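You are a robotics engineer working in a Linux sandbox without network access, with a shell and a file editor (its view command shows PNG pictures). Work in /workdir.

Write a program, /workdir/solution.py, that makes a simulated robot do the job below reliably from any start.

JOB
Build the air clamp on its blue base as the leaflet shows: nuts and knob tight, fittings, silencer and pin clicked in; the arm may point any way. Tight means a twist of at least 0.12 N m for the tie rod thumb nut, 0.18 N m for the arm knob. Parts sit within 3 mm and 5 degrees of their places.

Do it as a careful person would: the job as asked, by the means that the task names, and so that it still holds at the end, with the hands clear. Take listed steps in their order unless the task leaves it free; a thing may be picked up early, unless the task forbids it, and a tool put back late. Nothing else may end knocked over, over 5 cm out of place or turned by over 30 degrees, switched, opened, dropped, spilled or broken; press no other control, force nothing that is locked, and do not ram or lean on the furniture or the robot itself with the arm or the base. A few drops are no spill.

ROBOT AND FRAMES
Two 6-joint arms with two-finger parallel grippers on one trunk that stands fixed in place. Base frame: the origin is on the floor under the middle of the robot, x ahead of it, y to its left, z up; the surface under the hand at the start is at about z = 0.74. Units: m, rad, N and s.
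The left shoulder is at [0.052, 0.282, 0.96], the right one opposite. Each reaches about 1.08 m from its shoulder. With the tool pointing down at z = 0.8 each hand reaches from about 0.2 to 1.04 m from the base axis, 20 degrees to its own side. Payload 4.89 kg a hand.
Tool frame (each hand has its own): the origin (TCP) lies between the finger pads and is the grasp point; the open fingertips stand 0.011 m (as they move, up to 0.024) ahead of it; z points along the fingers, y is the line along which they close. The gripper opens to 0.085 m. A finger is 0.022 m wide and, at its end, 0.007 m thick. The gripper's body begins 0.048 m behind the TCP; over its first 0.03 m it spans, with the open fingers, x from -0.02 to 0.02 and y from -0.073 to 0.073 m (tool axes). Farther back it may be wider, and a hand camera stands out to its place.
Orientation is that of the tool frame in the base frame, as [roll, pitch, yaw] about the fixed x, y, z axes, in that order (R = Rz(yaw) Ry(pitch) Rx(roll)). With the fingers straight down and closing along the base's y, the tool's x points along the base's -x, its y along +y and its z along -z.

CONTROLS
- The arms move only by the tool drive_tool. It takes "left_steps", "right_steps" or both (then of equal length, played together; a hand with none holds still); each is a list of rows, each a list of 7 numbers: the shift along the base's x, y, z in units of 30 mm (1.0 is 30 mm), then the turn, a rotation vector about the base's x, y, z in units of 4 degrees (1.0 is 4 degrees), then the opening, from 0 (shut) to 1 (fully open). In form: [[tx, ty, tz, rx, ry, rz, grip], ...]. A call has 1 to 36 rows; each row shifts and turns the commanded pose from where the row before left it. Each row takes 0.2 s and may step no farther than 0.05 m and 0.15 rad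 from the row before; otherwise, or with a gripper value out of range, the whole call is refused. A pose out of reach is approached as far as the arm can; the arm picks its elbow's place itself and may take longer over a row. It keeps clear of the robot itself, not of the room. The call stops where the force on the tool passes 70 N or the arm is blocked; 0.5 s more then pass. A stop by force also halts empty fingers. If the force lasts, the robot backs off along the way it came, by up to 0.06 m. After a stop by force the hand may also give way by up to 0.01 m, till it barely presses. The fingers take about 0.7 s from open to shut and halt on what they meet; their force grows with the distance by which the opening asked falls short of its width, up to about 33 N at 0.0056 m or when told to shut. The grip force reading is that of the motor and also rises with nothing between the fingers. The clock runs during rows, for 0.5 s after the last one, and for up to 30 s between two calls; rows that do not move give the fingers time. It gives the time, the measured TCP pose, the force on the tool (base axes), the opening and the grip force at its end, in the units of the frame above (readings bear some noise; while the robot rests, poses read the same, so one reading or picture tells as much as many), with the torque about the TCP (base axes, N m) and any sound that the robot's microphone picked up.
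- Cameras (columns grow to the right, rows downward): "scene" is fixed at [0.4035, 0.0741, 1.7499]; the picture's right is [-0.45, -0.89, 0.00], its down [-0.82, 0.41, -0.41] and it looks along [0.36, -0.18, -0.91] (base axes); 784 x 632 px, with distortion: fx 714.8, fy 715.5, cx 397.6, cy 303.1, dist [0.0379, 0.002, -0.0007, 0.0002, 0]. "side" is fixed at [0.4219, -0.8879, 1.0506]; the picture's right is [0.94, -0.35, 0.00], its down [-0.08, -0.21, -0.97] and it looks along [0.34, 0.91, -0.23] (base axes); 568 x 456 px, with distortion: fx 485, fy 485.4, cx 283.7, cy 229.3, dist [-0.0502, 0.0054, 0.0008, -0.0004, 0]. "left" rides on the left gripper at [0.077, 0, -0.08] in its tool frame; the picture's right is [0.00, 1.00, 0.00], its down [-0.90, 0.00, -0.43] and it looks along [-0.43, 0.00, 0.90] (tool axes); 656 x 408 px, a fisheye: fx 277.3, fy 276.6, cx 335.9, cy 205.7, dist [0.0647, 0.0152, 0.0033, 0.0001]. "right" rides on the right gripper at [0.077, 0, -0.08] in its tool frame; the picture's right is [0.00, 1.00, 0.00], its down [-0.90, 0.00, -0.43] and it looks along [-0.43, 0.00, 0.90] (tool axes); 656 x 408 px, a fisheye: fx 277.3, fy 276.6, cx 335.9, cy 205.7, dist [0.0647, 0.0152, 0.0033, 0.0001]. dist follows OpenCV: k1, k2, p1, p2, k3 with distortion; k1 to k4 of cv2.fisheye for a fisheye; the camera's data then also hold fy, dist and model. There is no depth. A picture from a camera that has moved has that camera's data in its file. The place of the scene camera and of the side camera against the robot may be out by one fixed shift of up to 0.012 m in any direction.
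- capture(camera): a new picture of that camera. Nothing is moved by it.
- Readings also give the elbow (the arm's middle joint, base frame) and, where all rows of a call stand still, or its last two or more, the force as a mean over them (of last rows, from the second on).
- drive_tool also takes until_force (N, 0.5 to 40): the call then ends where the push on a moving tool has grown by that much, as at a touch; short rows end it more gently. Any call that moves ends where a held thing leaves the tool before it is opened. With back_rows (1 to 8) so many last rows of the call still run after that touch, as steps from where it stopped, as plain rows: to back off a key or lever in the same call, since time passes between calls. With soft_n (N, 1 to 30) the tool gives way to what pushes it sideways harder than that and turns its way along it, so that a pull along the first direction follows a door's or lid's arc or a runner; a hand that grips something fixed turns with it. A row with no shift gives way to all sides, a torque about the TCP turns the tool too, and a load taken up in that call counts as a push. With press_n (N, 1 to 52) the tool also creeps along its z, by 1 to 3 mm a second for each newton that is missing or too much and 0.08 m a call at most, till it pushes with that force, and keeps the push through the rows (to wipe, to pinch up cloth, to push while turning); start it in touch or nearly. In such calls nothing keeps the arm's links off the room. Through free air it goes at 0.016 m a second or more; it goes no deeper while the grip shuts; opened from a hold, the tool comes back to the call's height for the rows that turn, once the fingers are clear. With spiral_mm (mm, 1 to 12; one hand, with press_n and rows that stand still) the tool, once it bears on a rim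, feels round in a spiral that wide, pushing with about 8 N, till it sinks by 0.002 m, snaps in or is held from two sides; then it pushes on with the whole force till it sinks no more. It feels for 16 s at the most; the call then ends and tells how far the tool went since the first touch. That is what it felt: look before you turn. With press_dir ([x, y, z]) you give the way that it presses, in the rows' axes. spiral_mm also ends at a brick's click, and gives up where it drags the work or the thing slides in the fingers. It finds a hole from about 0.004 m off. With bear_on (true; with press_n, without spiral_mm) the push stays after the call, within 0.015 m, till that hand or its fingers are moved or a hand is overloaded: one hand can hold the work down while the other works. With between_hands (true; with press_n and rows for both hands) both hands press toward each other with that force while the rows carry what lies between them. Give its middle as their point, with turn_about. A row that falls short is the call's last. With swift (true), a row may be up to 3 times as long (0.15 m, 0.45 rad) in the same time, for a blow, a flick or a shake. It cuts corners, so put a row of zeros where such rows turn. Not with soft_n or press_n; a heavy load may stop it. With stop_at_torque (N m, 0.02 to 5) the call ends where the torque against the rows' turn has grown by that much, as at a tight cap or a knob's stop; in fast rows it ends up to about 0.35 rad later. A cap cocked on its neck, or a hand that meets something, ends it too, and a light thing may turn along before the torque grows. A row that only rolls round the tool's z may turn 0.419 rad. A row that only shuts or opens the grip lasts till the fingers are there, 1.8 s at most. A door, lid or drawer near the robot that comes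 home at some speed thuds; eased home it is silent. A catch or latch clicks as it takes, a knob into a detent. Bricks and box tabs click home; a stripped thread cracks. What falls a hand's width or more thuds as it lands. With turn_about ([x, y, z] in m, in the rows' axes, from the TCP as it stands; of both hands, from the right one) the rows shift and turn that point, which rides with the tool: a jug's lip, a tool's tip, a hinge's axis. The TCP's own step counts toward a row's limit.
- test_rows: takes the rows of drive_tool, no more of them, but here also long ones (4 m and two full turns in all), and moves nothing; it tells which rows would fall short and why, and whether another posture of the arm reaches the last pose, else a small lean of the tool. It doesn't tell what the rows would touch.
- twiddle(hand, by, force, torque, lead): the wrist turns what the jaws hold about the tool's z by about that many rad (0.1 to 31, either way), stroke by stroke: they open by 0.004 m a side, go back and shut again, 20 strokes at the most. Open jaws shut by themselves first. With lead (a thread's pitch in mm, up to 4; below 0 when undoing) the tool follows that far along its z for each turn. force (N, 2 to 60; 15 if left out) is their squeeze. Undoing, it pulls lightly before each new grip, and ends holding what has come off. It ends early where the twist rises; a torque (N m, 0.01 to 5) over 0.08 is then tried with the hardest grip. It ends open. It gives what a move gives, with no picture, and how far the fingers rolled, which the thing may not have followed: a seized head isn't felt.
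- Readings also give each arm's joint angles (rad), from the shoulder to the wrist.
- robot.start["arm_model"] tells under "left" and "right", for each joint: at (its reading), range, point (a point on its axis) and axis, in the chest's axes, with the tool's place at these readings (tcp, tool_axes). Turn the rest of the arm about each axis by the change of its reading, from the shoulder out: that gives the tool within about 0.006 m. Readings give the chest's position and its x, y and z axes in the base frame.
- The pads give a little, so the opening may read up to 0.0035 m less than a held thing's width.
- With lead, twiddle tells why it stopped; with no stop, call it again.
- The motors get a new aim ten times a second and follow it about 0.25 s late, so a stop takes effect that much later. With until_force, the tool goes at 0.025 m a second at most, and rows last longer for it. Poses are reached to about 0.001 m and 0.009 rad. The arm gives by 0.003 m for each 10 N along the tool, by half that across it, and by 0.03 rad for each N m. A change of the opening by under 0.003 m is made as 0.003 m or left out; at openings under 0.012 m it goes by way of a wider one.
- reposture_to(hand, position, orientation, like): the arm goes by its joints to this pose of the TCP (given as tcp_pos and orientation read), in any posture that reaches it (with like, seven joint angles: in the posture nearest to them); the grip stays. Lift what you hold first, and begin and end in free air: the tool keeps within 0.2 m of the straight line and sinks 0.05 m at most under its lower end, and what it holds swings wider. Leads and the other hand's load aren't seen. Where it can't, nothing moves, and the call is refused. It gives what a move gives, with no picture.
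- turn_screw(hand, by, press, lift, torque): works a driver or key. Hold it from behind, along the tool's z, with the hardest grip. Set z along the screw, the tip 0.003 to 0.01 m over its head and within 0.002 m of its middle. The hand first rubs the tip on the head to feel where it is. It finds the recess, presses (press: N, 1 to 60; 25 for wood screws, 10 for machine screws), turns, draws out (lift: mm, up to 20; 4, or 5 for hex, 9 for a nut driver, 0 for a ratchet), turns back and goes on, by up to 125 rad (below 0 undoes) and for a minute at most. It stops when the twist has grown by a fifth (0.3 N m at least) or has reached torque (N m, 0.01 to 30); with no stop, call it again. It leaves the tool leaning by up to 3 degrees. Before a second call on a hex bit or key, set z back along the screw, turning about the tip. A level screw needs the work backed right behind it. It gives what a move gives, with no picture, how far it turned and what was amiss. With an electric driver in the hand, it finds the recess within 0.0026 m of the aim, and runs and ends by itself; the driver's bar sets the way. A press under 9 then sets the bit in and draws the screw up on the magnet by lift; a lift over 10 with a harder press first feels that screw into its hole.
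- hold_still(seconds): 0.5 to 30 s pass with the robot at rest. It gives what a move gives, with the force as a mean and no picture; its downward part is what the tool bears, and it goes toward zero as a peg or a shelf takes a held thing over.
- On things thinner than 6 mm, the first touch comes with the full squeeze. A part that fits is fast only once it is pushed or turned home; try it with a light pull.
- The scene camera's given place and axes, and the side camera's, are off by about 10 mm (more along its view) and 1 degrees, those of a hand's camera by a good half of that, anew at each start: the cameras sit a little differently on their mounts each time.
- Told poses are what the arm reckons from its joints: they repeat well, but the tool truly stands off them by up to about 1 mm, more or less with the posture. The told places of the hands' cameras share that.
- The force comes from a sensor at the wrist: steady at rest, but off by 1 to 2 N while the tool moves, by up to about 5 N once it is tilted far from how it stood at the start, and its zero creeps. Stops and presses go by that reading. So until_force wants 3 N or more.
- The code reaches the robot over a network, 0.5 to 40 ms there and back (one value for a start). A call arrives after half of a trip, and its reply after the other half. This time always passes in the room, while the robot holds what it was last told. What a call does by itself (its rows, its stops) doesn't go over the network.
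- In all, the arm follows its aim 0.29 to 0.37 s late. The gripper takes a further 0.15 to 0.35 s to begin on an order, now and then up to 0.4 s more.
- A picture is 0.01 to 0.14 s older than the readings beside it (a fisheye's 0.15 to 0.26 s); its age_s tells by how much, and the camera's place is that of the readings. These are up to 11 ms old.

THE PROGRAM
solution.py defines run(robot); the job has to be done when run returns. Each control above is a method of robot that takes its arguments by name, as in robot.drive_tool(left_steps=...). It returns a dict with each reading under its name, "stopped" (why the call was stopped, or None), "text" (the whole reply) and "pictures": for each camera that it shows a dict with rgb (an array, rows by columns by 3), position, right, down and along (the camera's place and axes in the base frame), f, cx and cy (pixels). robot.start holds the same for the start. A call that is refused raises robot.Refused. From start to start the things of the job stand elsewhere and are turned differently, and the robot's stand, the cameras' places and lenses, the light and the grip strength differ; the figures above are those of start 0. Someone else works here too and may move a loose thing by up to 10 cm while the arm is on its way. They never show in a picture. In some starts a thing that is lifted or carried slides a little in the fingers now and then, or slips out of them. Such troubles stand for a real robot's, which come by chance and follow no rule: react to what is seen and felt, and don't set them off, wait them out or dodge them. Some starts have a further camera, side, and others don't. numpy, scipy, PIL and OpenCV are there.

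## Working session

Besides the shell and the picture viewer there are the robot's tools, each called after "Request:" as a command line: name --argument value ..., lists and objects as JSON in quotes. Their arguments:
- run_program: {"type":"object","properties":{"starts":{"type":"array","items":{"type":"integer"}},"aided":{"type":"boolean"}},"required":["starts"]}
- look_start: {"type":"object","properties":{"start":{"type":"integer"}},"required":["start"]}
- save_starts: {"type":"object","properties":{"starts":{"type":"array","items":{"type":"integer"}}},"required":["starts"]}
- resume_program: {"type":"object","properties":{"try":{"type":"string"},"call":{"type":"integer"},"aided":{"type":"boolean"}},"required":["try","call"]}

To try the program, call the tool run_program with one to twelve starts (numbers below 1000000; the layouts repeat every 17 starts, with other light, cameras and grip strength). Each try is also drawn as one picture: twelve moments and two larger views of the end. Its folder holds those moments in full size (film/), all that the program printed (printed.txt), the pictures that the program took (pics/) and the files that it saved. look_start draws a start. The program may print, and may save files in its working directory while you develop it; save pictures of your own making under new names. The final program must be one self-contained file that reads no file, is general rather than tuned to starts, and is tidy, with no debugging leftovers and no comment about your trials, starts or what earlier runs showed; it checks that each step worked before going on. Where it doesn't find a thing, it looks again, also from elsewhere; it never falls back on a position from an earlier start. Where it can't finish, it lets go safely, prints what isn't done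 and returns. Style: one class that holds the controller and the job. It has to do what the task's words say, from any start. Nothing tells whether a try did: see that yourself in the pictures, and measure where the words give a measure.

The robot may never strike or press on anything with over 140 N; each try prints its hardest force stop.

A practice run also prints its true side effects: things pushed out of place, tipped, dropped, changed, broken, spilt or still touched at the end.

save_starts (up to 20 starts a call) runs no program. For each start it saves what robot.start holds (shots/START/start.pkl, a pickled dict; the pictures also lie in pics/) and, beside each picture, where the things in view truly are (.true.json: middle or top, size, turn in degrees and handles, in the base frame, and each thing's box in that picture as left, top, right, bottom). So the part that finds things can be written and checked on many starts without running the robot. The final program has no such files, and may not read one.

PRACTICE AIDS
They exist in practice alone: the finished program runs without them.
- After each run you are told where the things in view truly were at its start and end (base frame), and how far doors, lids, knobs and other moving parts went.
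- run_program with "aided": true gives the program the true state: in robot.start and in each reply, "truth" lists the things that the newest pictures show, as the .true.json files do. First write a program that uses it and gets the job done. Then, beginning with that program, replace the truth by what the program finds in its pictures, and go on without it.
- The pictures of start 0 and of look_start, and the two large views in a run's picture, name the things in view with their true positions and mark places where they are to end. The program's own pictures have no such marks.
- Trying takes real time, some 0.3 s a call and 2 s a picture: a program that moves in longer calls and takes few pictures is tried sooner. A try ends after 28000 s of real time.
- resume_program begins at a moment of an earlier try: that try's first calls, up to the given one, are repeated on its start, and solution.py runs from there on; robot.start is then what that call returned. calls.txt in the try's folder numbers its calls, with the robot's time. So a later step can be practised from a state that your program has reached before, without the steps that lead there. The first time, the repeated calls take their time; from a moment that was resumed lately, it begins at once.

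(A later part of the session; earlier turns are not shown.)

```bash
cd /workdir; ls; wc -l src/parts/*; cat src/parts/a_model.py src/parts/b_init.py
```

```text
ba.pkl
cal_all.pkl
cal_l0.pkl
cal_r0.pkl
devbase.py
devfull.py
dims.pkl
dv.py
ed.py
efit.py
events.pkl
fake.py
fallen.pkl
kin.py
lg.sh
lib.py
mk.py
mon.sh
mont.py
pics
rect.py
runs
shots
solution.py
src
start0
t1.py
t2.py
t3.py
t4.py
t5.py
t6.py
t7.py
t8.py
u1.py
u2.py
u3.py
u4.py
u5.py
u6.py
u7.py
u8.py
u9.py
v
w1.py
x1.py
x10.py
x2.py
x3.py
x4.py
x5.py
x6.py
x7.py
x8.py
x9.py
y1.py
y2.py
y3.py
y4.py
y5.py
y6.py
z1.py
  484 src/parts/a_model.py
  161 src/parts/b_init.py
  158 src/parts/c_vision.py
  172 src/parts/d_find.py
  101 src/parts/e_plan.py
  626 src/parts/f_job.py
 1702 total
"""Builds the air clamp on its blue base with two arms.

The parts are found in the hand cameras' pictures by fitting solid models to edges and colours. Each
part is gripped, carried and lowered under force guard, and checked in its place before the next one.
Lengths are in m, except in the models' definitions (mm). A hand's pose is [x, y, z, yaw, tilt]: the
fingers lean by tilt degrees from straight down toward the heading yaw, and close on a level line.
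"""
import contextlib
import itertools
from types import SimpleNamespace

import cv2
import numpy as np
from scipy.ndimage import gaussian_filter1d
from scipy.optimize import least_squares
from scipy.spatial.distance import cdist
from scipy.spatial.transform import Rotation

MM = 0.001
TABLE = 0.74
UP = np.array([0.0, 0.0, 1.0])
SIDE = {'left': 1, 'right': -1}
FULL_OPENING = 0.085
MOST_STRETCH = 0.807
MOST_ROLL = 172
GIVE = 0.0003
TRIES = 7
CAMERA_PLACE = np.array([0.077, 0.0, -0.0795])
CAMERA_AXES = Rotation.from_euler('xyz', [-25.5, 0, 90], degrees=True).as_matrix()

# Colours as logarithms against the table's: (red - green, blue - green, brightness) and their spreads.
COLOURS = {
    'blue': ((-0.55, 0.47, -0.65), (0.25, 0.16, 0.55)),
    'azure': ((-0.25, 0.28, -0.55), (0.15, 0.14, 0.55)),
    'green': ((-0.5, -0.38, -0.33), (0.17, 0.14, 0.45)),
    'yellow': ((0.16, -1.1, -0.2), (0.12, 0.38, 0.45)),
    'red': ((0.7, -0.07, -0.7), (0.3, 0.11, 0.6)),
    'brass': ((0.135, -0.44, -0.55), (0.09, 0.18, 0.55)),
    'orange': ((0.29, -0.43, -0.45), (0.12, 0.2, 0.45)),
    'black': ((0.01, -0.01, -1.15), (0.09, 0.09, 0.42)),
    'hole': ((0.0, 0.0, -1.6), (0.2, 0.2, 0.9)),
    'white': ((0.03, -0.04, 0.33), (0.06, 0.06, 0.21)),
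    'grey': ((-0.01, -0.04, -0.25), (0.06, 0.07, 0.45)),
}


def turn(degrees, axis=UP):
    return cv2.Rodrigues(np.radians(degrees) * np.asarray(axis, float))[0]


def block(colour, z0, z1, half_x, half_y, at=(0, 0), bore=0, holes=(), squares=()):
    """An upright box with a central bore and further holes (x, y, half width)."""
    return SimpleNamespace(colour=colour, z0=z0, z1=z1, half=(half_x, half_y), radii=None, at=at,
                           bore=bore, holes=holes, squares=squares)


def disc(colour, z0, z1, radius, at=(0, 0), bore=0, top_radius=None):
    """An upright cylinder or cone with a central bore."""
    radii = radius, top_radius or radius
    return SimpleNamespace(colour=colour, z0=z0, z1=z1, half=(min(radii),) * 2, radii=radii, at=at, bore=bore,
                           holes=(), squares=())


def spread(low, high, step, most=99):
    """The middles of equal pieces of about this step between low and high."""
    count = int(np.clip(round((high - low) / step), 1, most))
    return low + (np.arange(count) + 0.5) * (high - low) / count


def circle(x, y, z, radius, step=2.5):
    """Points and tangents along a level circle."""
    angle = spread(0, 2 * np.pi, min(step / radius, 0.7), 36)
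    cos, sin = np.cos(angle), np.sin(angle)
    return np.c_[x + radius * cos, y + radius * sin, z + 0 * cos, -sin, cos, 0 * cos]


def line(start, end, step=3.0, most=20):
    """Points and tangents along a straight line."""
    start, way = np.array(start, float), np.subtract(end, start)
    length = np.linalg.norm(way)
    along = spread(0, length, step, most)[:, None] / length
    return np.hstack([start + along * way, np.tile(way / length, (len(along), 1))])


def corners(x, y, half_x, half_y):
    return [(x + i * half_x, y + j * half_y) for i, j in ((-1, -1), (1, -1), (1, 1), (-1, 1))]


def rectangle(x, y, z, half_x, half_y):
    ends = corners(x, y, half_x, half_y)
    return np.vstack([line((*a, z), (*b, z)) for a, b in zip(ends, ends[1:] + ends[:1])])


def solid_edges(solid):
    (x, y), levels = solid.at, (solid.z0, solid.z1)
    if solid.radii:
        edges = [circle(x, y, z, radius) for z, radius in zip(levels, solid.radii)]
    else:
        edges = [rectangle(x, y, z, *solid.half) for z in levels]
        edges += [line((*at, solid.z0), (*at, solid.z1)) for at in corners(x, y, *solid.half)]
    for z in levels:
        edges += [circle(u, v, z, radius) for u, v, radius in [*solid.holes, (x, y, solid.bore)] if radius]
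        edges += [rectangle(u, v, z, half, half) for u, v, half in solid.squares]
    return np.vstack(edges)


def solid_skin(solid, step):
    """Points spread over a solid's faces, clear of its edges and holes."""
    (x, y), (half_x, half_y) = solid.at, solid.half
    heights = spread(solid.z0, solid.z1, step)
    if solid.radii:
        widths = np.interp(heights, (solid.z0, solid.z1), solid.radii)
        sides = np.vstack([circle(x, y, z, radius, step) for z, radius in zip(heights, widths)])
        ends = np.vstack([circle(x, y, z, radius, step) for z, outer in zip((solid.z0, solid.z1), solid.radii)
                          for radius in spread(solid.bore, outer, step)])
        return np.vstack([sides, ends])[:, :3]
    xs, ys = x + spread(-half_x, half_x, step), y + spread(-half_y, half_y, step)
    ends = np.array(list(itertools.product(xs, ys, (solid.z0, solid.z1))))
    for u, v, radius in [*solid.holes, *solid.squares, (x, y, solid.bore)]:
        ends = ends[np.hypot(ends[:, 0] - u, ends[:, 1] - v) > 1.15 * radius]
    return np.vstack([ends, list(itertools.product((x - half_x, x + half_x), ys, heights)),
                      list(itertools.product(xs, (y - half_y, y + half_y), heights))])


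def solid_table(solids):
    """One row per solid: middle, half sizes, outer radius and bore radius."""
    return MM * np.array([[*s.at, (s.z0 + s.z1) / 2, *s.half, (s.z1 - s.z0) / 2,
                           s.half[0] if s.radii else 1e3, s.bore] for s in solids])


def model(*solids, period=0, step=4.0):
    """A thing's shape about the middle of its foot. It looks the same after a turn by period degrees (0: round).

    The cloud covers all of it, the skin what has a known colour. Fallen over, it is tipped by lying degrees.
    """
    edges = np.vstack([solid_edges(solid) for solid in solids if solid.colour != 'mirror']) * ([MM] * 3 + [1] * 3)
    skins = [MM * solid_skin(solid, step) for solid in solids]
    skin = np.vstack(skins)
    colours = np.concatenate([[solid.colour] * len(points) for solid, points in zip(solids, skins)])
    cloud = np.vstack([skin] + [MM * solid_edges(solid)[:, :3] for solid in solids])
    coloured = np.flatnonzero(np.isin(colours, list(COLOURS)))
    coloured = coloured[np.linspace(0, len(coloured) - 1, min(len(coloured), 150)).astype(int)]
    lying = min(range(60, 121), key=lambda tip: ((skin.mean(0) - cloud) @ turn(tip, (0, 1, 0))[2]).max())
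    return SimpleNamespace(solids=solids, table=solid_table(solids), edges=edges, skin=skin[coloured],
                           colours=colours[coloured], cloud=cloud, period=period, height=cloud[:, 2].max(),
                           radius=np.hypot(cloud[:, 0], cloud[:, 1]).max(), middle=skin[coloured].mean(0) * UP,
                           lying=lying)


TIE_RODS = corners(0, 0, 19, 36)
PORTS = [(-51, 0), (-51, 34), (-51, -34)]
ROD_HOLES = [(x, y, 3.25) for x, y in TIE_RODS]
MODELS = {
    'base': model(block('mirror', 0, 10, 59, 64, at=(-15, 0)),
                  block('blue', 10, 25.8, 45.5, 46, at=(-18.7, 0), holes=[(x, y, 4.1) for x, y in PORTS]),
                  disc('steel', 26, 32, 6.2), *[disc('mirror', 26, 111, 3, at=at) for at in TIE_RODS], period=360),
    'gasket': model(block('green', 0, 3, 27, 45.9, bore=20.2, holes=ROD_HOLES), period=180),
    'barrel': model(block('grey', 0, 50, 27, 45.9, bore=19.8, holes=ROD_HOLES), period=180),
    'head': model(block('blue', 0, 17.8, 26.9, 45.9, bore=10.2, holes=ROD_HOLES), period=180),
    'buffer ring': model(disc('yellow', 0, 7.7, 13.8, bore=7.35)),
    'piston ring': model(disc('red', 0, 7.7, 17.9, bore=7.45)),
    'wiper': model(disc('black', 0, 7.4, 11.9, bore=7.3)),
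    'bush': model(disc('brass', 0, 17, 9.8, bore=7.3), disc('brass', 17, 23.7, 14, bore=7.3)),
    'piston rod': model(disc('brass', 0, 13.7, 19.3), disc('steel', 14, 94, 6.9),
                        disc('mirror', 94, 106.5, 5.5), disc('steel', 106.5, 119, 3.9)),
    'nut': model(disc('grey', 0, 21.8, 7.75, bore=3.05)),
    'knob': model(disc('black', 0, 5.7, 8.6, bore=4.1), disc('black', 5.7, 17.7, 13.3, bore=4.1)),
    'arm': model(block('red', 0, 13.8, 42.8, 10.85, holes=[(32, 0, 4.15)], squares=[(-29, 0, 4.65)]),
                 block('label', 13.4, 14.15, 13.3, 6.3, at=(4.3, 0)), period=360),
    'pin': model(disc('steel', 0, 25, 4), disc('white', 25, 41, 8)),
    'fitting': model(disc('steel', 0, 9, 3.9), disc('steel', 9, 25.2, 7.5), disc('azure', 25.2, 30.5, 6.7, bore=2.6)),
    'silencer': model(disc('steel', 0, 9, 3.9), disc('orange', 9, 21, 6.9), disc('orange', 21, 37, 6.9, top_radius=4.4)),
    'gasket rack': model(block('black', 0, 4, 78, 34), *[block('black', 4, 13.5, 78, 4, at=(0, y)) for y in (-30, 30)],
                         period=180, step=6),
    'fitting rack': model(block('black', 0, 30, 78, 14), block('mirror', 0, 7, 98, 10), period=180, step=6),
    'leaflet': model(block('white', -2, 0, 148, 210, at=(148, 0)), block('mirror', -120, -2, 148, 220, at=(148, 0)),
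                     period=360, step=14),
}

# What gives a thing away from above: a colour at a height, between two radii (mm).
SIGNS = {
    'base': ('blue', 26, 0, 55), 'leaflet': ('white', 60, 0, 60), 'gasket': ('green', 3, 20, 40),
    'head': ('blue', 18, 10, 40), 'arm': ('red', 14, 14, 44), 'buffer ring': ('yellow', 8, 7, 14),
    'piston ring': ('red', 8, 7, 18), 'silencer': ('orange', 28, 0, 6), 'fitting': ('azure', 30, 0, 7),
    'piston rod': ('brass', 14, 7, 19), 'bush': ('brass', 24, 7, 14), 'barrel': ('hole', 50, 0, 19),
    'knob': ('black', 18, 0, 13), 'wiper': ('black', 7, 0, 12), 'pin': ('white', 41, 0, 8),
    'nut': ('hole', 22, 0, 3),
}
PUSH_FITS = ('pin', 'fitting', 'silencer')
ONE_WAY_UP = ('bush', 'knob', 'arm', 'piston rod', *PUSH_FITS)
ROUGHLY_MODELLED = ('piston rod', 'knob', 'gasket rack', 'fitting rack', 'leaflet', *PUSH_FITS)
LEAFLET_LEAN = 57
RACK_TOP = TABLE + 14 * MM
RACK_HOLES = TABLE + 21 * MM
WORK_AREA = np.array([[0.5, -0.68], [1.16, 0.62]])
STAGING_AREA = np.array([[0.62, -0.4], [0.81, 0.35]])

# The loose parts in the order in which they are looked for, with the level that they stand at.
FEET = {'gasket': RACK_TOP, 'silencer': RACK_HOLES, 'fitting': RACK_HOLES, **dict.fromkeys(
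    ('head', 'arm', 'buffer ring', 'piston ring', 'piston rod', 'bush', 'barrel', 'knob', 'wiper', 'pin', 'nut'), TABLE)}

# Views of a spot: the hand's yaw against its arm's bearing, its tilt, and the camera's height over the spot.
RING = ((-150, -25, 0.235), (-95, -5, 0.215), (-50, 15, 0.195), (0, 25, 0.175), (0, 0, 0.215), (50, 15, 0.195),
        (95, -5, 0.215), (150, -25, 0.235))
GLANCES = ((0, 0, 0.2), (60, 5, 0.2), (-60, 5, 0.2))


def grip(width, low, top, yaw=0, aside=0):
    """Where the fingers take a part: its width there, the heights of the fingertips and of the face's top,
    the hand's yaw against the part, and the offset of the fingers' middle along their closing line."""
    return SimpleNamespace(width=width * MM, span=width * MM, low=low * MM, top=top * MM, yaw=yaw, aside=aside * MM, ahead=0)


def changed(original, **changes):
    return SimpleNamespace(**{**vars(original), **changes})


GRIPS = {
    'buffer ring': [grip(27.8, 1.2, 8)], 'piston ring': [grip(35.8, 1.2, 8)], 'wiper': [grip(23.8, 1.2, 7.5)],
    'gasket': [grip(54, -5, 3, 90)], 'head': [grip(54, 2, 18, 90)],
    'barrel': [grip(54, 24, 50, 90), grip(29.4, 32, 50, 0, 31.2), grip(29.4, 32, 50, 0, -31.2)],
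    'piston rod': [grip(14, 68, 94)], 'bush': [grip(28, 17.2, 24)], 'nut': [grip(15.7, 11, 22)],
    'knob': [grip(27.4, 6.5, 18)], 'arm': [grip(21.8, 2, 14), grip(21.8, 2, 14, 180)],
    'pin': [grip(16, 27, 41)], 'fitting': [grip(15, 12, 25)], 'silencer': [grip(13.8, 11.5, 21)],
}
SQUARE_GRIP = grip(8.8, 96, 106.5)
SPARE_OPENING = 0.013
TILTS = (0, 3, 5, 7, 10, 14, 18, 22, 26, 30, 34, 38, 42, 46, -5, -10, -16, -22, -28, -34, -40, -46, -52, -58)

# Threads: their lead and the twist (N m) that they are tightened with. A stroke ends at this angle of the last joint.
THREADS = {'nut': (1 * MM, 0.27), 'knob': (1.25 * MM, 0.36)}
STROKE_END = 155
STROKES = 7

# Where the pin is tried round the place that its hole is thought to be at.
PECKS = MM * np.vstack([np.zeros(3)] + [circle(0, 0, 0, radius, 0.85)[:, :3] for radius in (0.9, 1.8)])


def step(kind, seat, top, at=(0, 0), fall=0, finish=None, state='built'):
    """One part's way in, as heights of its foot over the table (mm): where it rests and where it first meets
    what guides it; and how far it may slide down by itself."""
    return SimpleNamespace(kind=kind, at=MM * np.r_[at, seat], top=(top - seat) * MM, fall=fall * MM, finish=finish,
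                           state=state)


STEPS = [
    step('buffer ring', 26, 111, fall=2), step('gasket', 26, 111, fall=50), step('barrel', 29, 111, fall=20),
    step('piston rod', 34, 111, state='inside'), step('piston ring', 48, 154, fall=48, state='inside'),
    step('buffer ring', 56, 154, fall=40, state='inside'), step('gasket', 79, 154, fall=20),
    step('head', 82, 154, fall=10), step('bush', 84, 154, fall=10), step('wiper', 108, 154, fall=8),
    *[step('nut', 106, 111, at=at, finish='screw') for at in TIE_RODS],
    step('arm', 128, 154, fall=3), step('knob', 149, 154, finish='screw'),
    step('silencer', 18, 26, at=PORTS[0], finish='click'),
    *[step('fitting', 18, 26, at=at, finish='click') for at in PORTS[1:]],
    step('pin', 118, 142, finish='click'),
]


def wrap(degrees, period=360):
    return (degrees + period / 2) % period - period / 2


def thing(kind, place, axes=np.eye(3), state='loose'):
    """A thing in the scene. It counts as still there while a picture bears it out by at least its proof."""
    return SimpleNamespace(kind=kind, model=MODELS[kind], place=np.array(place, float), axes=np.array(axes),
                           state=state, proof=1.0, moved=False)


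def resting(kind, spot, axes):
    """A thing with these axes on a surface, its middle over a spot."""
    item = thing(kind, np.zeros(3), axes)
    item.place = spot - np.r_[middle_of(item)[:2], points_of(item)[:, 2].min()]
    return item


def points_of(item):
    return item.model.cloud @ item.axes.T + item.place

< truncated lines 349-419 >
...dges[:, 3:] @ item.axes.T


def tool_axes(pose):
    (cos_y, cos_t), (sin_y, sin_t) = np.cos(np.radians(pose[3:5])), np.sin(np.radians(pose[3:5]))
    return np.array([[-cos_y * cos_t, -sin_y, cos_y * sin_t], [-sin_y * cos_t, cos_y, sin_y * sin_t],
                     [-sin_t, 0, -cos_t]])


def posture(hand, pose):
    """The arm at a pose: its stretch from the shoulder, its bearing, its last joint's angle, and its links."""
    side, (_, closing, fingers) = SIDE[hand], tool_axes(pose).T
    shoulder, wrist = np.array([0.06, 0.42 * side, 0.96]), pose[:3] - 0.242 * fingers
    x, y = (wrist - shoulder)[:2]
    bearing = np.arctan2(y, x) + side * np.arcsin(0.1333 / max(np.hypot(x, y), 0.14))
    ahead, across = np.array([[np.cos(bearing), np.sin(bearing), 0], [-np.sin(bearing), np.cos(bearing), 0]])
    link = ahead * -fingers[2] + UP * (fingers @ ahead)
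    link /= np.linalg.norm(link)
    knuckle = wrist - 0.0997 * link
    forearm = knuckle + side * 0.1333 * across
    stretch = np.linalg.norm(forearm - shoulder)
    out, part = (forearm - shoulder) / stretch, (0.425 ** 2 - 0.392 ** 2 + stretch ** 2) / (2 * stretch)
    elbow = shoulder + part * out + np.sqrt(max(0.425 ** 2 - part ** 2, 0)) * (UP * (out @ ahead) - ahead * out[2])
    turned = pose[3] - np.degrees(bearing)
    roll = np.degrees(np.arctan2(-link @ closing, -link @ tool_axes(pose)[:, 0]))
    return SimpleNamespace(stretch=stretch, ahead=ahead, bearing=np.degrees(bearing), roll=turned + wrap(roll - turned),
                           joints=np.array([elbow, forearm, knuckle, wrist]))


def within_reach(hand, pose):
    arm = posture(hand, pose)
    return 0.3 < arm.stretch <= MOST_STRETCH + MM and abs(arm.roll) < MOST_ROLL


def drawn_in(hand, pose):
    """The pose, drawn toward the shoulder as far as the arm's length demands."""
    pose = np.array(pose, float)
    for _ in range(8):
        arm = posture(hand, pose)
        if arm.stretch <= MOST_STRETCH + MM:
            break
        pose[:3] -= arm.ahead * (arm.stretch - MOST_STRETCH)
    return pose


def unwound(hand, pose):
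    """The pose with the one of its equal yaws that the last joint reaches."""
    pose = np.array(pose, float)
    pose[3] -= 360 * round(posture(hand, pose).roll / 360)
    return pose


def reachable(hand, poses, rise):
    """Those of some poses that the arm reaches, also when raised by rise; each with its cost, best first."""
    options = []
    for pose in (unwound(hand, pose) for pose in poses):
        if within_reach(hand, raised(pose, rise)) and within_reach(hand, pose):
            arm = posture(hand, raised(pose, rise))
            options.append((0.6 * (arm.roll / 120) ** 2 + 15 * max(arm.stretch - 0.78, 0), pose))
    return sorted(options, key=lambda option: option[0])


def grip_pose(hold, item, yaw, tilt):
    """The hand's pose for a grip, reckoned from the fingertips' lowest corner. On a standing part, that goes
    the nearer to the part's axis the more the hand tilts, so that the pads still bear on a flat part."""
    pose = np.r_[item.place, yaw, tilt]
    axes, lean = tool_axes(pose), np.radians(abs(tilt))
    sign, ends = 1 if tilt >= 0 else -1, item.place + np.outer((hold.low, hold.top), item.axes[:, 2])
    if lies(item):
        corner = ends.mean(0) + 4 * MM * axes[:, 2] + sign * 11 * MM * axes[:, 0] + hold.ahead * turn(yaw)[:, 0]
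        corner[2] = max(corner[2], points_of(item)[:, 2].min() + 0.7 * MM)
    else:
        face = hold.top - hold.low
        back = np.clip(0.17 * face / max(np.tan(lean), 1e-6), min(face, 2 * MM), 11 * MM * np.cos(lean))
        corner = ends.mean(0) - sign * back * turn(yaw)[:, 0] + hold.aside * axes[:, 1]
        corner[2] = max(ends[:, 2].min(), TABLE + np.clip(hold.low, -1.2 * MM, 0.7 * MM))
    pose[:3] = corner - sign * 11 * MM * axes[:, 0] - fingertip(hold.width) * axes[:, 2]
    return pose


def fetching_grips(item):
    """Grips that serve only to fetch a part out of a tight place: turned off square, so that they span more,
    and, on a lying part, shifted to the pads' edges or taken over its ends."""
    hold, height = GRIPS[item.kind][0], item.model.height
    holds = [changed(hold, yaw=hold.yaw + np.degrees(slant), span=hold.width / np.cos(slant) + 0.022 * np.tan(abs(slant)))
             for slant in np.radians((-12, 12, -25, 25, -45, 45))]
    if lies(item):
        holds += [hold, changed(hold, width=height, span=height + MM, low=0, top=height, yaw=90)]
        holds = [changed(hold, ahead=ahead * MM) for hold in holds for ahead in (0, -7, 7)]
    return [hold for hold in holds if hold.span < 0.072]


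def grip_poses(hand, item, hold, tilt, rise):
    yaws = heading(item) + hold.yaw + np.arange(0, 360, item.model.period or (180 if lies(item) else 15))
    return reachable(hand, [grip_pose(hold, item, yaw, tilt) for yaw in yaws], rise)


def resting_tilt(item, pose):
    """The hand's tilt for setting down a part that it holds from this pose, and how poor the outcome is.

    Best is to stand the part up; next best is to lay it on its side, from where a second grip can do that.
    """
    tilts = np.arange(-60, 45)
    axis = item.axes[:, 2] @ tool_axes(pose)
    tips = np.degrees(np.arccos(np.clip([tool_axes(np.r_[pose[:4], tilt])[2] @ axis for tilt in tilts], -1, 1)))
    misses = np.min([tips, abs(tips - item.model.lying) + 10, 200 - tips], axis=0)
    return tilts[(misses + abs(tilts) / 100).argmin()], misses.min()


def between(start, end, step, angle, eased=False):
    """Poses from after start up to end, no more than a step and an angle apart."""
    way = end - start
    count = max(np.linalg.norm(way[:3]) / step, np.linalg.norm(way[3:]) / angle)
    shares = np.linspace(0, 1, int(np.ceil(count * (1.5 if eased else 1))) + 1)[1:]
    return list(start + np.outer(shares ** 2 * (3 - 2 * shares) if eased else shares, way))


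def raised(pose, rise):
    return pose + np.array([0, 0, rise, 0, 0])


def colour_match(tones, colour, shaded=False):
    """How well table-relative tones fit a colour, from 0 to 1. In deep shade it is darker and paler."""
    middle, width = np.float32(COLOURS[colour])
    if shaded:
        middle, width = middle * (0.8, 0.8, 1) - (0, 0, 0.8), width * (1, 1.3, 2)
    return np.exp(-0.5 * (((tones - middle) / width) ** 2).sum(-1))


def sample(image, pixels):
    """The image's values at the nearest pixels."""
    columns = np.clip(np.rint(pixels[..., 0]).astype(np.intp), 0, image.shape[1] - 1)
    rows = np.clip(np.rint(pixels[..., 1]).astype(np.intp), 0, image.shape[0] - 1)
    return image.reshape(-1, *image.shape[2:]).take(rows * image.shape[1] + columns, axis=0)


class ClampBuilder:
    """The controller of both arms and the job. A step that fails raises RuntimeError with its reason."""

    def __init__(self, robot):
        self.robot = robot
        self.readings = robot.start
        self.asked = {hand: FULL_OPENING for hand in SIDE}
        self.errors = {hand: np.zeros((3, 3)) for hand in SIDE}
        self.grey = {hand: np.full(3, 128.0) for hand in SIDE}
        self.things = []
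        self.lost = []
        self.base = None
        self.held = None
        self.placed = None
        self.set_home = False
        self.snapped = False
        self.tried = []
        self.at_work = None
        self.done = 0
        self.aims = {hand: SimpleNamespace(place=self.tool(hand)[0], axes=self.tool(hand)[1], landings=1)
                     for hand in SIDE}

    # ---------------------------------------------------------------- moving

    def tool(self, hand):
        """The tool's measured place and axes."""
        return (self.readings[hand + '_tcp_pos'] + self.errors[hand][2],
                Rotation.from_euler('xyz', self.readings[hand + '_orientation']).as_matrix())

    def pose(self, hand):
        (place, axes), joints = self.tool(hand), self.readings[hand + '_joint angles']
        about = SIDE[hand] * np.degrees(joints[6] - joints[0])
        yaw = about + wrap(np.degrees(np.arctan2(-axes[0, 1], axes[1, 1])) - about)
        return np.r_[place, yaw, np.degrees(np.arctan2(-axes[2, 0], -axes[2, 2]))]

    def opening(self, hand):
        return self.readings[hand + '_opening']

    def wind(self, hand):
        """The last joint's angle, counted like the yaw."""
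        return SIDE[hand] * np.degrees(self.readings[hand + '_joint angles'][6])

    def play(self, hand, rows, **options):
        """Runs rows of a shift (m) and a turn (degrees). Tells whether they ran to the end."""
        aim = self.aims[hand]
        for row in rows:
            aim.place, aim.axes = aim.place + row[:3], turn(1, row[3:]) @ aim.axes
        rows = [np.r_[row[:3] / 0.03, row[3:] / 4, self.asked[hand] / FULL_OPENING].tolist() for row in rows]
        for first in range(0, len(rows), 36):
            try:
                self.readings = self.robot.drive_tool(**{hand + '_steps': rows[first:first + 36]}, **options)
            except self.robot.Refused as refusal:
                self.reckon_aim(hand)
                raise RuntimeError(f'a move was refused ({refusal})')
            self.snapped |= 'snap' in self.readings.get('heard', '')
            if self.readings['stopped']:
                break
        if self.readings['stopped'] or 'press_n' in options:
            self.reckon_aim(hand)
        self.track_held()
        return not self.readings['stopped']

    def drive(self, hand, poses, rest=0, **options):
        """Takes a hand through poses, a row each, then rests some rows. Tells whether it ran to the end."""
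        aim, rows = self.aims[hand], []
        place, axes = aim.place + self.errors[hand][2], aim.axes
        for pose in poses:
            shift, twist = pose[:3] - place, Rotation.from_matrix(tool_axes(pose) @ axes.T).as_rotvec(degrees=True)
            count = 1 + int(max(np.linalg.norm(shift) / 0.049, np.linalg.norm(twist) / 8.4))
            rows += [np.r_[shift, twist] / count] * count
            place, axes = pose[:3], tool_axes(pose)
        arrived = self.play(hand, rows + [np.zeros(6)] * rest, **options)
        if arrived and poses:
            self.reckon_aim(hand, aim.landings)
        return arrived

    def roll(self, hand, wind, pace=23.5, sink=0.0, **options):
        """Sinks a little, then rolls the tool about its own axis until the last joint stands at this angle."""
        angle = self.wind(hand) - wind
        count = 1 + int(abs(angle) / pace)
        rows = [np.r_[0, 0, 0, self.aims[hand].axes[:, 2] * angle / count]] * count
        return self.play(hand, [np.r_[-sink * UP, 0, 0, 0], *rows] if sink else rows, **options)

    def reckon_aim(self, hand, landings=0):
        """Rows count from the commanded pose, which is not told. The arm lands scattered round it, so it is
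        reckoned as a running mean over the landings, begun anew after a stop or a push."""
        aim, (place, axes) = self.aims[hand], self.tool(hand)
        shift, twist = place - self.errors[hand][2] - aim.place, Rotation.from_matrix(axes @ aim.axes.T).as_rotvec()
        self.note('aim', landings, shift * 1000, twist * 57.3)
        aim.landings = min(landings + 1, 5) if np.linalg.norm(shift) < 2 * MM and np.linalg.norm(twist) < 0.02 else 1
        aim.place, aim.axes = aim.place + shift / aim.landings, cv2.Rodrigues(twist / aim.landings)[0] @ aim.axes

    def track_held(self):
        """Keeps the held part's pose up to date, and notices when it has left the fingers."""
        if self.held:
            item, (place, axes) = self.held.item, self.tool(self.held.hand)
            item.place, item.axes = place + axes @ self.held.offset, axes @ self.held.axes
            if self.opening(self.held.hand) < self.held.width - 3 * MM or 'left the tool' in self.readings['text']:
                self.held = None
                self.lose(item)
                raise RuntimeError(f'the {item.kind} slipped out of the fingers')

    def set_fingers(self, hand, opening):
        self.asked[hand] = min(opening, FULL_OPENING)
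        self.play(hand, [np.zeros(6)] * 2)

    def feel(self, hand, goal, force):
        """Moves slowly toward the goal, but stops at a touch. Tells whether it got there."""
        return self.drive(hand, between(self.pose(hand), goal, 4.5 * MM, 2), until_force=force)

    def press(self, hand, force, **options):
        """Pushes straight down with a force, then eases off. Tells whether a spiral found its way into something."""
        free = self.readings[hand + '_ft_force'][2]
        self.play(hand, [np.zeros(6)] * 8, press_n=force, press_dir=[0, 0, -1], **options)
        caught, push = 'two sides' in (self.readings['stopped'] or ''), self.readings[hand + '_ft_force'][2] - free
        self.note('press', force, options, push, self.readings.get('heard'), caught)
        self.aims[hand].place[2] -= max(push, 0) * GIVE
        self.drive(hand, [self.pose(hand)], rest=1)
        return caught

    def travel(self, hand, goal, opening=None):
        """Takes a hand through free air to the goal. The other arm goes to its side first."""
        if self.at_work not in (hand, None):
            self.park(self.at_work)
        self.at_work = hand
        self.follow(hand, self.route(hand, goal, opening), opening)

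    def follow(self, hand, stations, opening=None):
        pace, poses = 0.03 if self.held else 0.042, []
        for start, end in zip(stations, stations[1:]):
            poses += [drawn_in(hand, pose) for pose in between(start, end, pace, 7, eased=True)]
        self.asked[hand] = self.asked[hand] if opening is None else min(opening, FULL_OPENING)
        for way in (poses, stations[-1:]):
            if not self.drive(hand, way, rest=2):
                break
            if np.linalg.norm((self.pose(hand) - stations[-1])[:3]) < 3 * MM:
                return
        raise RuntimeError(f'the {hand} hand was held up on its way')

    def park(self, hand):
        self.follow(hand, self.route(hand, np.array([0.5, 0.58 * SIDE[hand], 1.0, 0, 0])))
        if self.at_work == hand:
            self.at_work = None

    def clear_above(self, hand, pose, *openings):
        """The first pose from this one upward that is in reach and well clear of all things."""
        cloud, pose = self.obstacles(), drawn_in(hand, pose)
        while pose[2] < 1.1 and min(self.clearance(hand, pose, width, cloud) for width in openings) < 0.012:
            pose = drawn_in(hand, raised(pose, 0.01))
        return pose

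    def withdraw(self, hand):
        """Lifts an open hand straight out from between the things."""
        start = self.pose(hand)
        top = self.clear_above(hand, raised(start, 0.03), 0, self.opening(hand), FULL_OPENING)
        self.follow(hand, [start, np.r_[start[:2], top[2:]], top] if within_reach(hand, np.r_[start[:2], top[2:]])
                    else [start, drawn_in(hand, raised(start, 0.02)), top])

    def look(self, hand):
        return self.make_view(hand, self.robot.capture(camera=hand)['pictures'][hand], self.readings)
```

```bash
cd /workdir; cat src/parts/c_vision.py
```

```text
    # ---------------------------------------------------------------- pictures

    def make_view(self, hand, picture, readings):
        """Prepares a picture: the camera's told place, colours against the table's, and edge directions."""
        tool = Rotation.from_euler('xyz', readings[hand + '_orientation']).as_matrix()
        tcp = np.array(readings[hand + '_tcp_pos'])
        told = np.array([picture['right'], picture['down'], picture['along']]).T
        view = SimpleNamespace(
            hand=hand, lens=picture, tool=tool, tcp=tcp, gripper=gripper_table(readings[hand + '_opening'])[3:],
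            told_axes=Rotation.from_matrix([told, tool @ CAMERA_AXES]).mean().as_matrix(),
            told_eye=(np.array(picture['position']) + tcp + tool @ CAMERA_PLACE) / 2)
        smooth = cv2.GaussianBlur(picture['rgb'].astype(np.float32), (0, 0), 0.9)
        rows, columns = np.indices(smooth.shape[:2])
        view.usable = np.hypot((columns - picture['cx']) / picture['f'], (rows - picture['cy']) / picture['fy']) < 1.15
        view.usable[:4] = view.usable[-4:] = view.usable[:, :4] = view.usable[:, -4:] = False
        table = np.array(list(itertools.product(spread(0.6, 1.0, 0.015), spread(-0.55, 0.55, 0.015), [TABLE])))
        table = table[self.visible(view, table, ())]
        grey = np.median(sample(smooth, self.project(view, table)), axis=0) if len(table) > 30 else self.grey[hand]
        self.grey[hand] = view.grey = grey
        logs = np.log((smooth / grey + 0.06) / 1.06)
        view.tones = np.dstack([logs[..., 0] - logs[..., 1], logs[..., 2] - logs[..., 1], logs.mean(2)]).astype(np.float16)
        slope = (cv2.Sobel(logs, -1, 1, 0) + 1j * cv2.Sobel(logs, -1, 0, 1)) / 8
        doubled = (slope ** 2).mean(2) / ((abs(slope) ** 2).mean(2) + 0.025 ** 2)
        view.edges = np.dstack([doubled.real, doubled.imag]).astype(np.float16)
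        return view

    def camera(self, view):
        """The camera's place and axes, with the errors of its mount and of its arm taken out."""
        shift, twist, arm_error = self.errors[view.hand]
        return view.told_eye + view.told_axes @ shift + arm_error, view.told_axes @ cv2.Rodrigues(twist)[0]

    def project(self, view, points):
        eye, axes = self.camera(view)
        local, lens = (points - eye) @ axes, view.lens
        off_axis = np.hypot(local[..., 0], local[..., 1]) + 1e-12
        angle = np.arctan2(off_axis, local[..., 2])
        scale = angle * np.polyval([*lens['dist'][::-1], 1], angle * angle) / off_axis
        return local[..., :2] * scale[..., None] * (lens['f'], lens['fy']) + (lens['cx'], lens['cy'])

    def visible(self, view, points, things, own=None):
        """Which points lie in the picture, hidden neither by the fingers nor by these things."""
        eye = self.camera(view)[0]
        seen = sample(view.usable, self.project(view, points))
        seen[seen] = ~hidden(view.gripper, (points[seen] - view.tcp) @ view.tool,
                             (eye - view.tcp) @ view.tool, 2.5 * MM)
        if own is not None:
            seen[seen] = ~hidden(own.model.table, (points[seen] - own.place) @ own.axes,
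                                 (eye - own.place) @ own.axes, -0.3 * MM)
        if not seen.any():
            return seen
        rays = points[seen] - eye
        rays /= np.linalg.norm(rays, axis=1, keepdims=True)
        for other in things:
            toward = other.place + other.axes[:, 2] * other.model.height / 2 - eye
            size = np.hypot(other.model.radius, other.model.height / 2)
            if other is not own and seen.any() and toward @ toward - max((rays @ toward).max(), 0) ** 2 < size ** 2:
                seen[seen] = ~hidden(other.model.table, (points[seen] - other.place) @ other.axes,
                                     (eye - other.place) @ other.axes, 0.7 * MM)
        return seen

    def seen_edges(self, view, item):
        """A thing's visible edge points, with their pixels and the edges' normals in the picture."""
        points, tangents = outline(item, self.camera(view)[0])
        seen = self.visible(view, points, self.things, item)
        points, tangents = points[seen], tangents[seen]
        pixels = self.project(view, points)
        along = self.project(view, points + 1e-4 * tangents) - pixels
        normals = np.c_[along[:, 1], -along[:, 0]] / (np.linalg.norm(along, axis=1, keepdims=True) + 1e-12)
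        return points, pixels, normals

    def pixel_slopes(self, view, points):
        """How far the points' pixels move for a shift along each axis: points by axes by 2."""
        return (self.project(view, points[:, None] + 1e-5 * np.eye(3)) - self.project(view, points)[:, None]) / 1e-5

    # ---------------------------------------------------------------- fitting models to pictures

    def scores(self, item, views, shifts=np.zeros((1, 3))):
        """How well edges and colours bear out the thing after each shift, and how many points tell."""
        edge_sum, colour_sum, edge_count, colour_count = 0.0, 0.0, 0, 0
        skin, colours = item.model.skin @ item.axes.T + item.place, item.model.colours
        for view in views:
            points, pixels, normals = self.seen_edges(view, item)
            moved = pixels[:, None] + shifts @ self.pixel_slopes(view, points)
            doubled = np.c_[normals[:, 0] ** 2 - normals[:, 1] ** 2, 2 * normals[:, 0] * normals[:, 1]]
            edge_sum += np.einsum('nj,nkj->k', doubled, sample(view.edges, moved))
            edge_count += len(points)
            seen = self.visible(view, skin, self.things, item)
            for colour in set(colours[seen]):
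                points = skin[seen & (colours == colour)]
                moved = self.project(view, points)[:, None] + shifts @ self.pixel_slopes(view, points)
                colour_sum += colour_match(sample(view.tones, moved), colour, item.state == 'inside').sum(0)
            colour_count += seen.sum()
        return edge_sum / max(edge_count, 1), colour_sum / max(colour_count, 1) + 0 * edge_sum, edge_count

    def search(self, item, views, reach, step, angles=(0,), rises=(0,)):
        """Moves the thing to the best of the level shifts within reach, the rises and the turns by these angles."""
        line_up = np.arange(-round(reach / step), round(reach / step) + 1) * step
        shifts = np.array(list(itertools.product(line_up, line_up, rises)))
        middle, results = middle_of(item), []
        for axes in [turn(angle) @ item.axes for angle in angles]:
            item.place, item.axes = middle - axes @ item.model.middle, axes
            edge, colour, _ = self.scores(item, views, shifts)
            results.append(((edge + colour).max(), item.place + shifts[(edge + colour).argmax()], axes))
        best, item.place, item.axes = max(results, key=lambda result: result[0])
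        return best

    @staticmethod
    def edge_offsets(view, pixels, normals, reach):
        """The offset along each normal to the edge in the picture, and whether there is one."""
        steps = np.arange(-reach - 2, reach + 2.01, 0.25)
        profile = 0
        for aside in (-0.7, 0, 0.7):
            grid = (pixels + aside * normals[:, ::-1] * (1, -1))[:, None] + normals[:, None] * steps[:, None]
            profile = profile + cv2.remap(view.lens['rgb'], grid.astype(np.float32), None, cv2.INTER_CUBIC) / 3
        slope = 4 * np.linalg.norm(gaussian_filter1d(profile * 128 / view.grey, 2.0, axis=1, order=1), axis=2)
        before, here, after = slope[:, 7:-9], slope[:, 8:-8], slope[:, 9:-7]
        rank = np.sqrt(here) * ((here >= before) & (here > after)) * np.exp(-0.5 * (steps[8:-8] / reach) ** 2)
        at = np.arange(len(pixels)), rank.argmax(1)
        between = 0.5 * (before[at] - after[at]) / np.minimum(before[at] - 2 * here[at] + after[at], -1e-6)
        return steps[8:-8][at[1]] + 0.25 * between.clip(-1, 1), (rank[at] > 0) & (here[at] > 5)

    def refine(self, items, views, freedom=(5, 5, 0, 0, 0, 5), reaches=(3, 2, 1.5, 1.5), calibrate=False):
        """Fits the things' poses to the edges; freedom is how far they may shift (mm) and turn (degrees).

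        With calibrate, the errors of the cameras' mounts and of the arms are fitted too.
        """
        freedom = np.maximum(freedom, 1e-4) * np.repeat([MM, np.pi / 180], 3)
        leeway = np.repeat([0.01, 0.02, 0.0003], 3) * (1 if calibrate else 1e-6)
        prior = np.r_[leeway, leeway, np.tile(freedom, len(items))] ** -2
        total = np.zeros(len(prior))
        for reach in reaches:
            slopes, offsets = [np.zeros((0, len(prior)))], [np.zeros(0)]
            for view, (index, item) in itertools.product(views, enumerate(items)):
                if np.linalg.norm(item.place - view.told_eye) > 0.5:
                    continue
                points, pixels, normals = self.seen_edges(view, item)
                if len(points) < 6:
                    continue
                offset, found = self.edge_offsets(view, pixels, normals, reach)
                points, (eye, axes) = points[found], self.camera(view)
                pull = np.einsum('nij,nj->ni', self.pixel_slopes(view, points), normals[found])
                rows, first = np.zeros((len(points), len(prior))), 9 * (view.hand == 'right')
                rows[:, first:first + 9] = -np.c_[pull @ axes, np.cross(points - eye, pull) @ axes, pull]
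                rows[:, 18 + 6 * index:24 + 6 * index] = np.c_[pull, np.cross(points - item.place, pull)]
                slopes.append(rows)
                offsets.append(offset[found])
            slopes, offsets, step = np.vstack(slopes), np.concatenate(offsets), np.zeros(len(prior))
            for scale in (1, 0.5, 0.3, 0.3):
                weighted = slopes.T / (1 + ((offsets - slopes @ step) / (scale * reach)) ** 2)
                step = np.linalg.solve(weighted @ slopes + np.diag(prior), weighted @ offsets - prior * total)
            total += step
            for item, change in zip(items, step[18:].reshape(-1, 6)):
                item.place, item.axes = item.place + change[:3], cv2.Rodrigues(change[3:])[0] @ item.axes
            if calibrate:
                for hand, change in zip(SIDE, step[:18].reshape(2, 3, 3)):
                    self.errors[hand] += change
```

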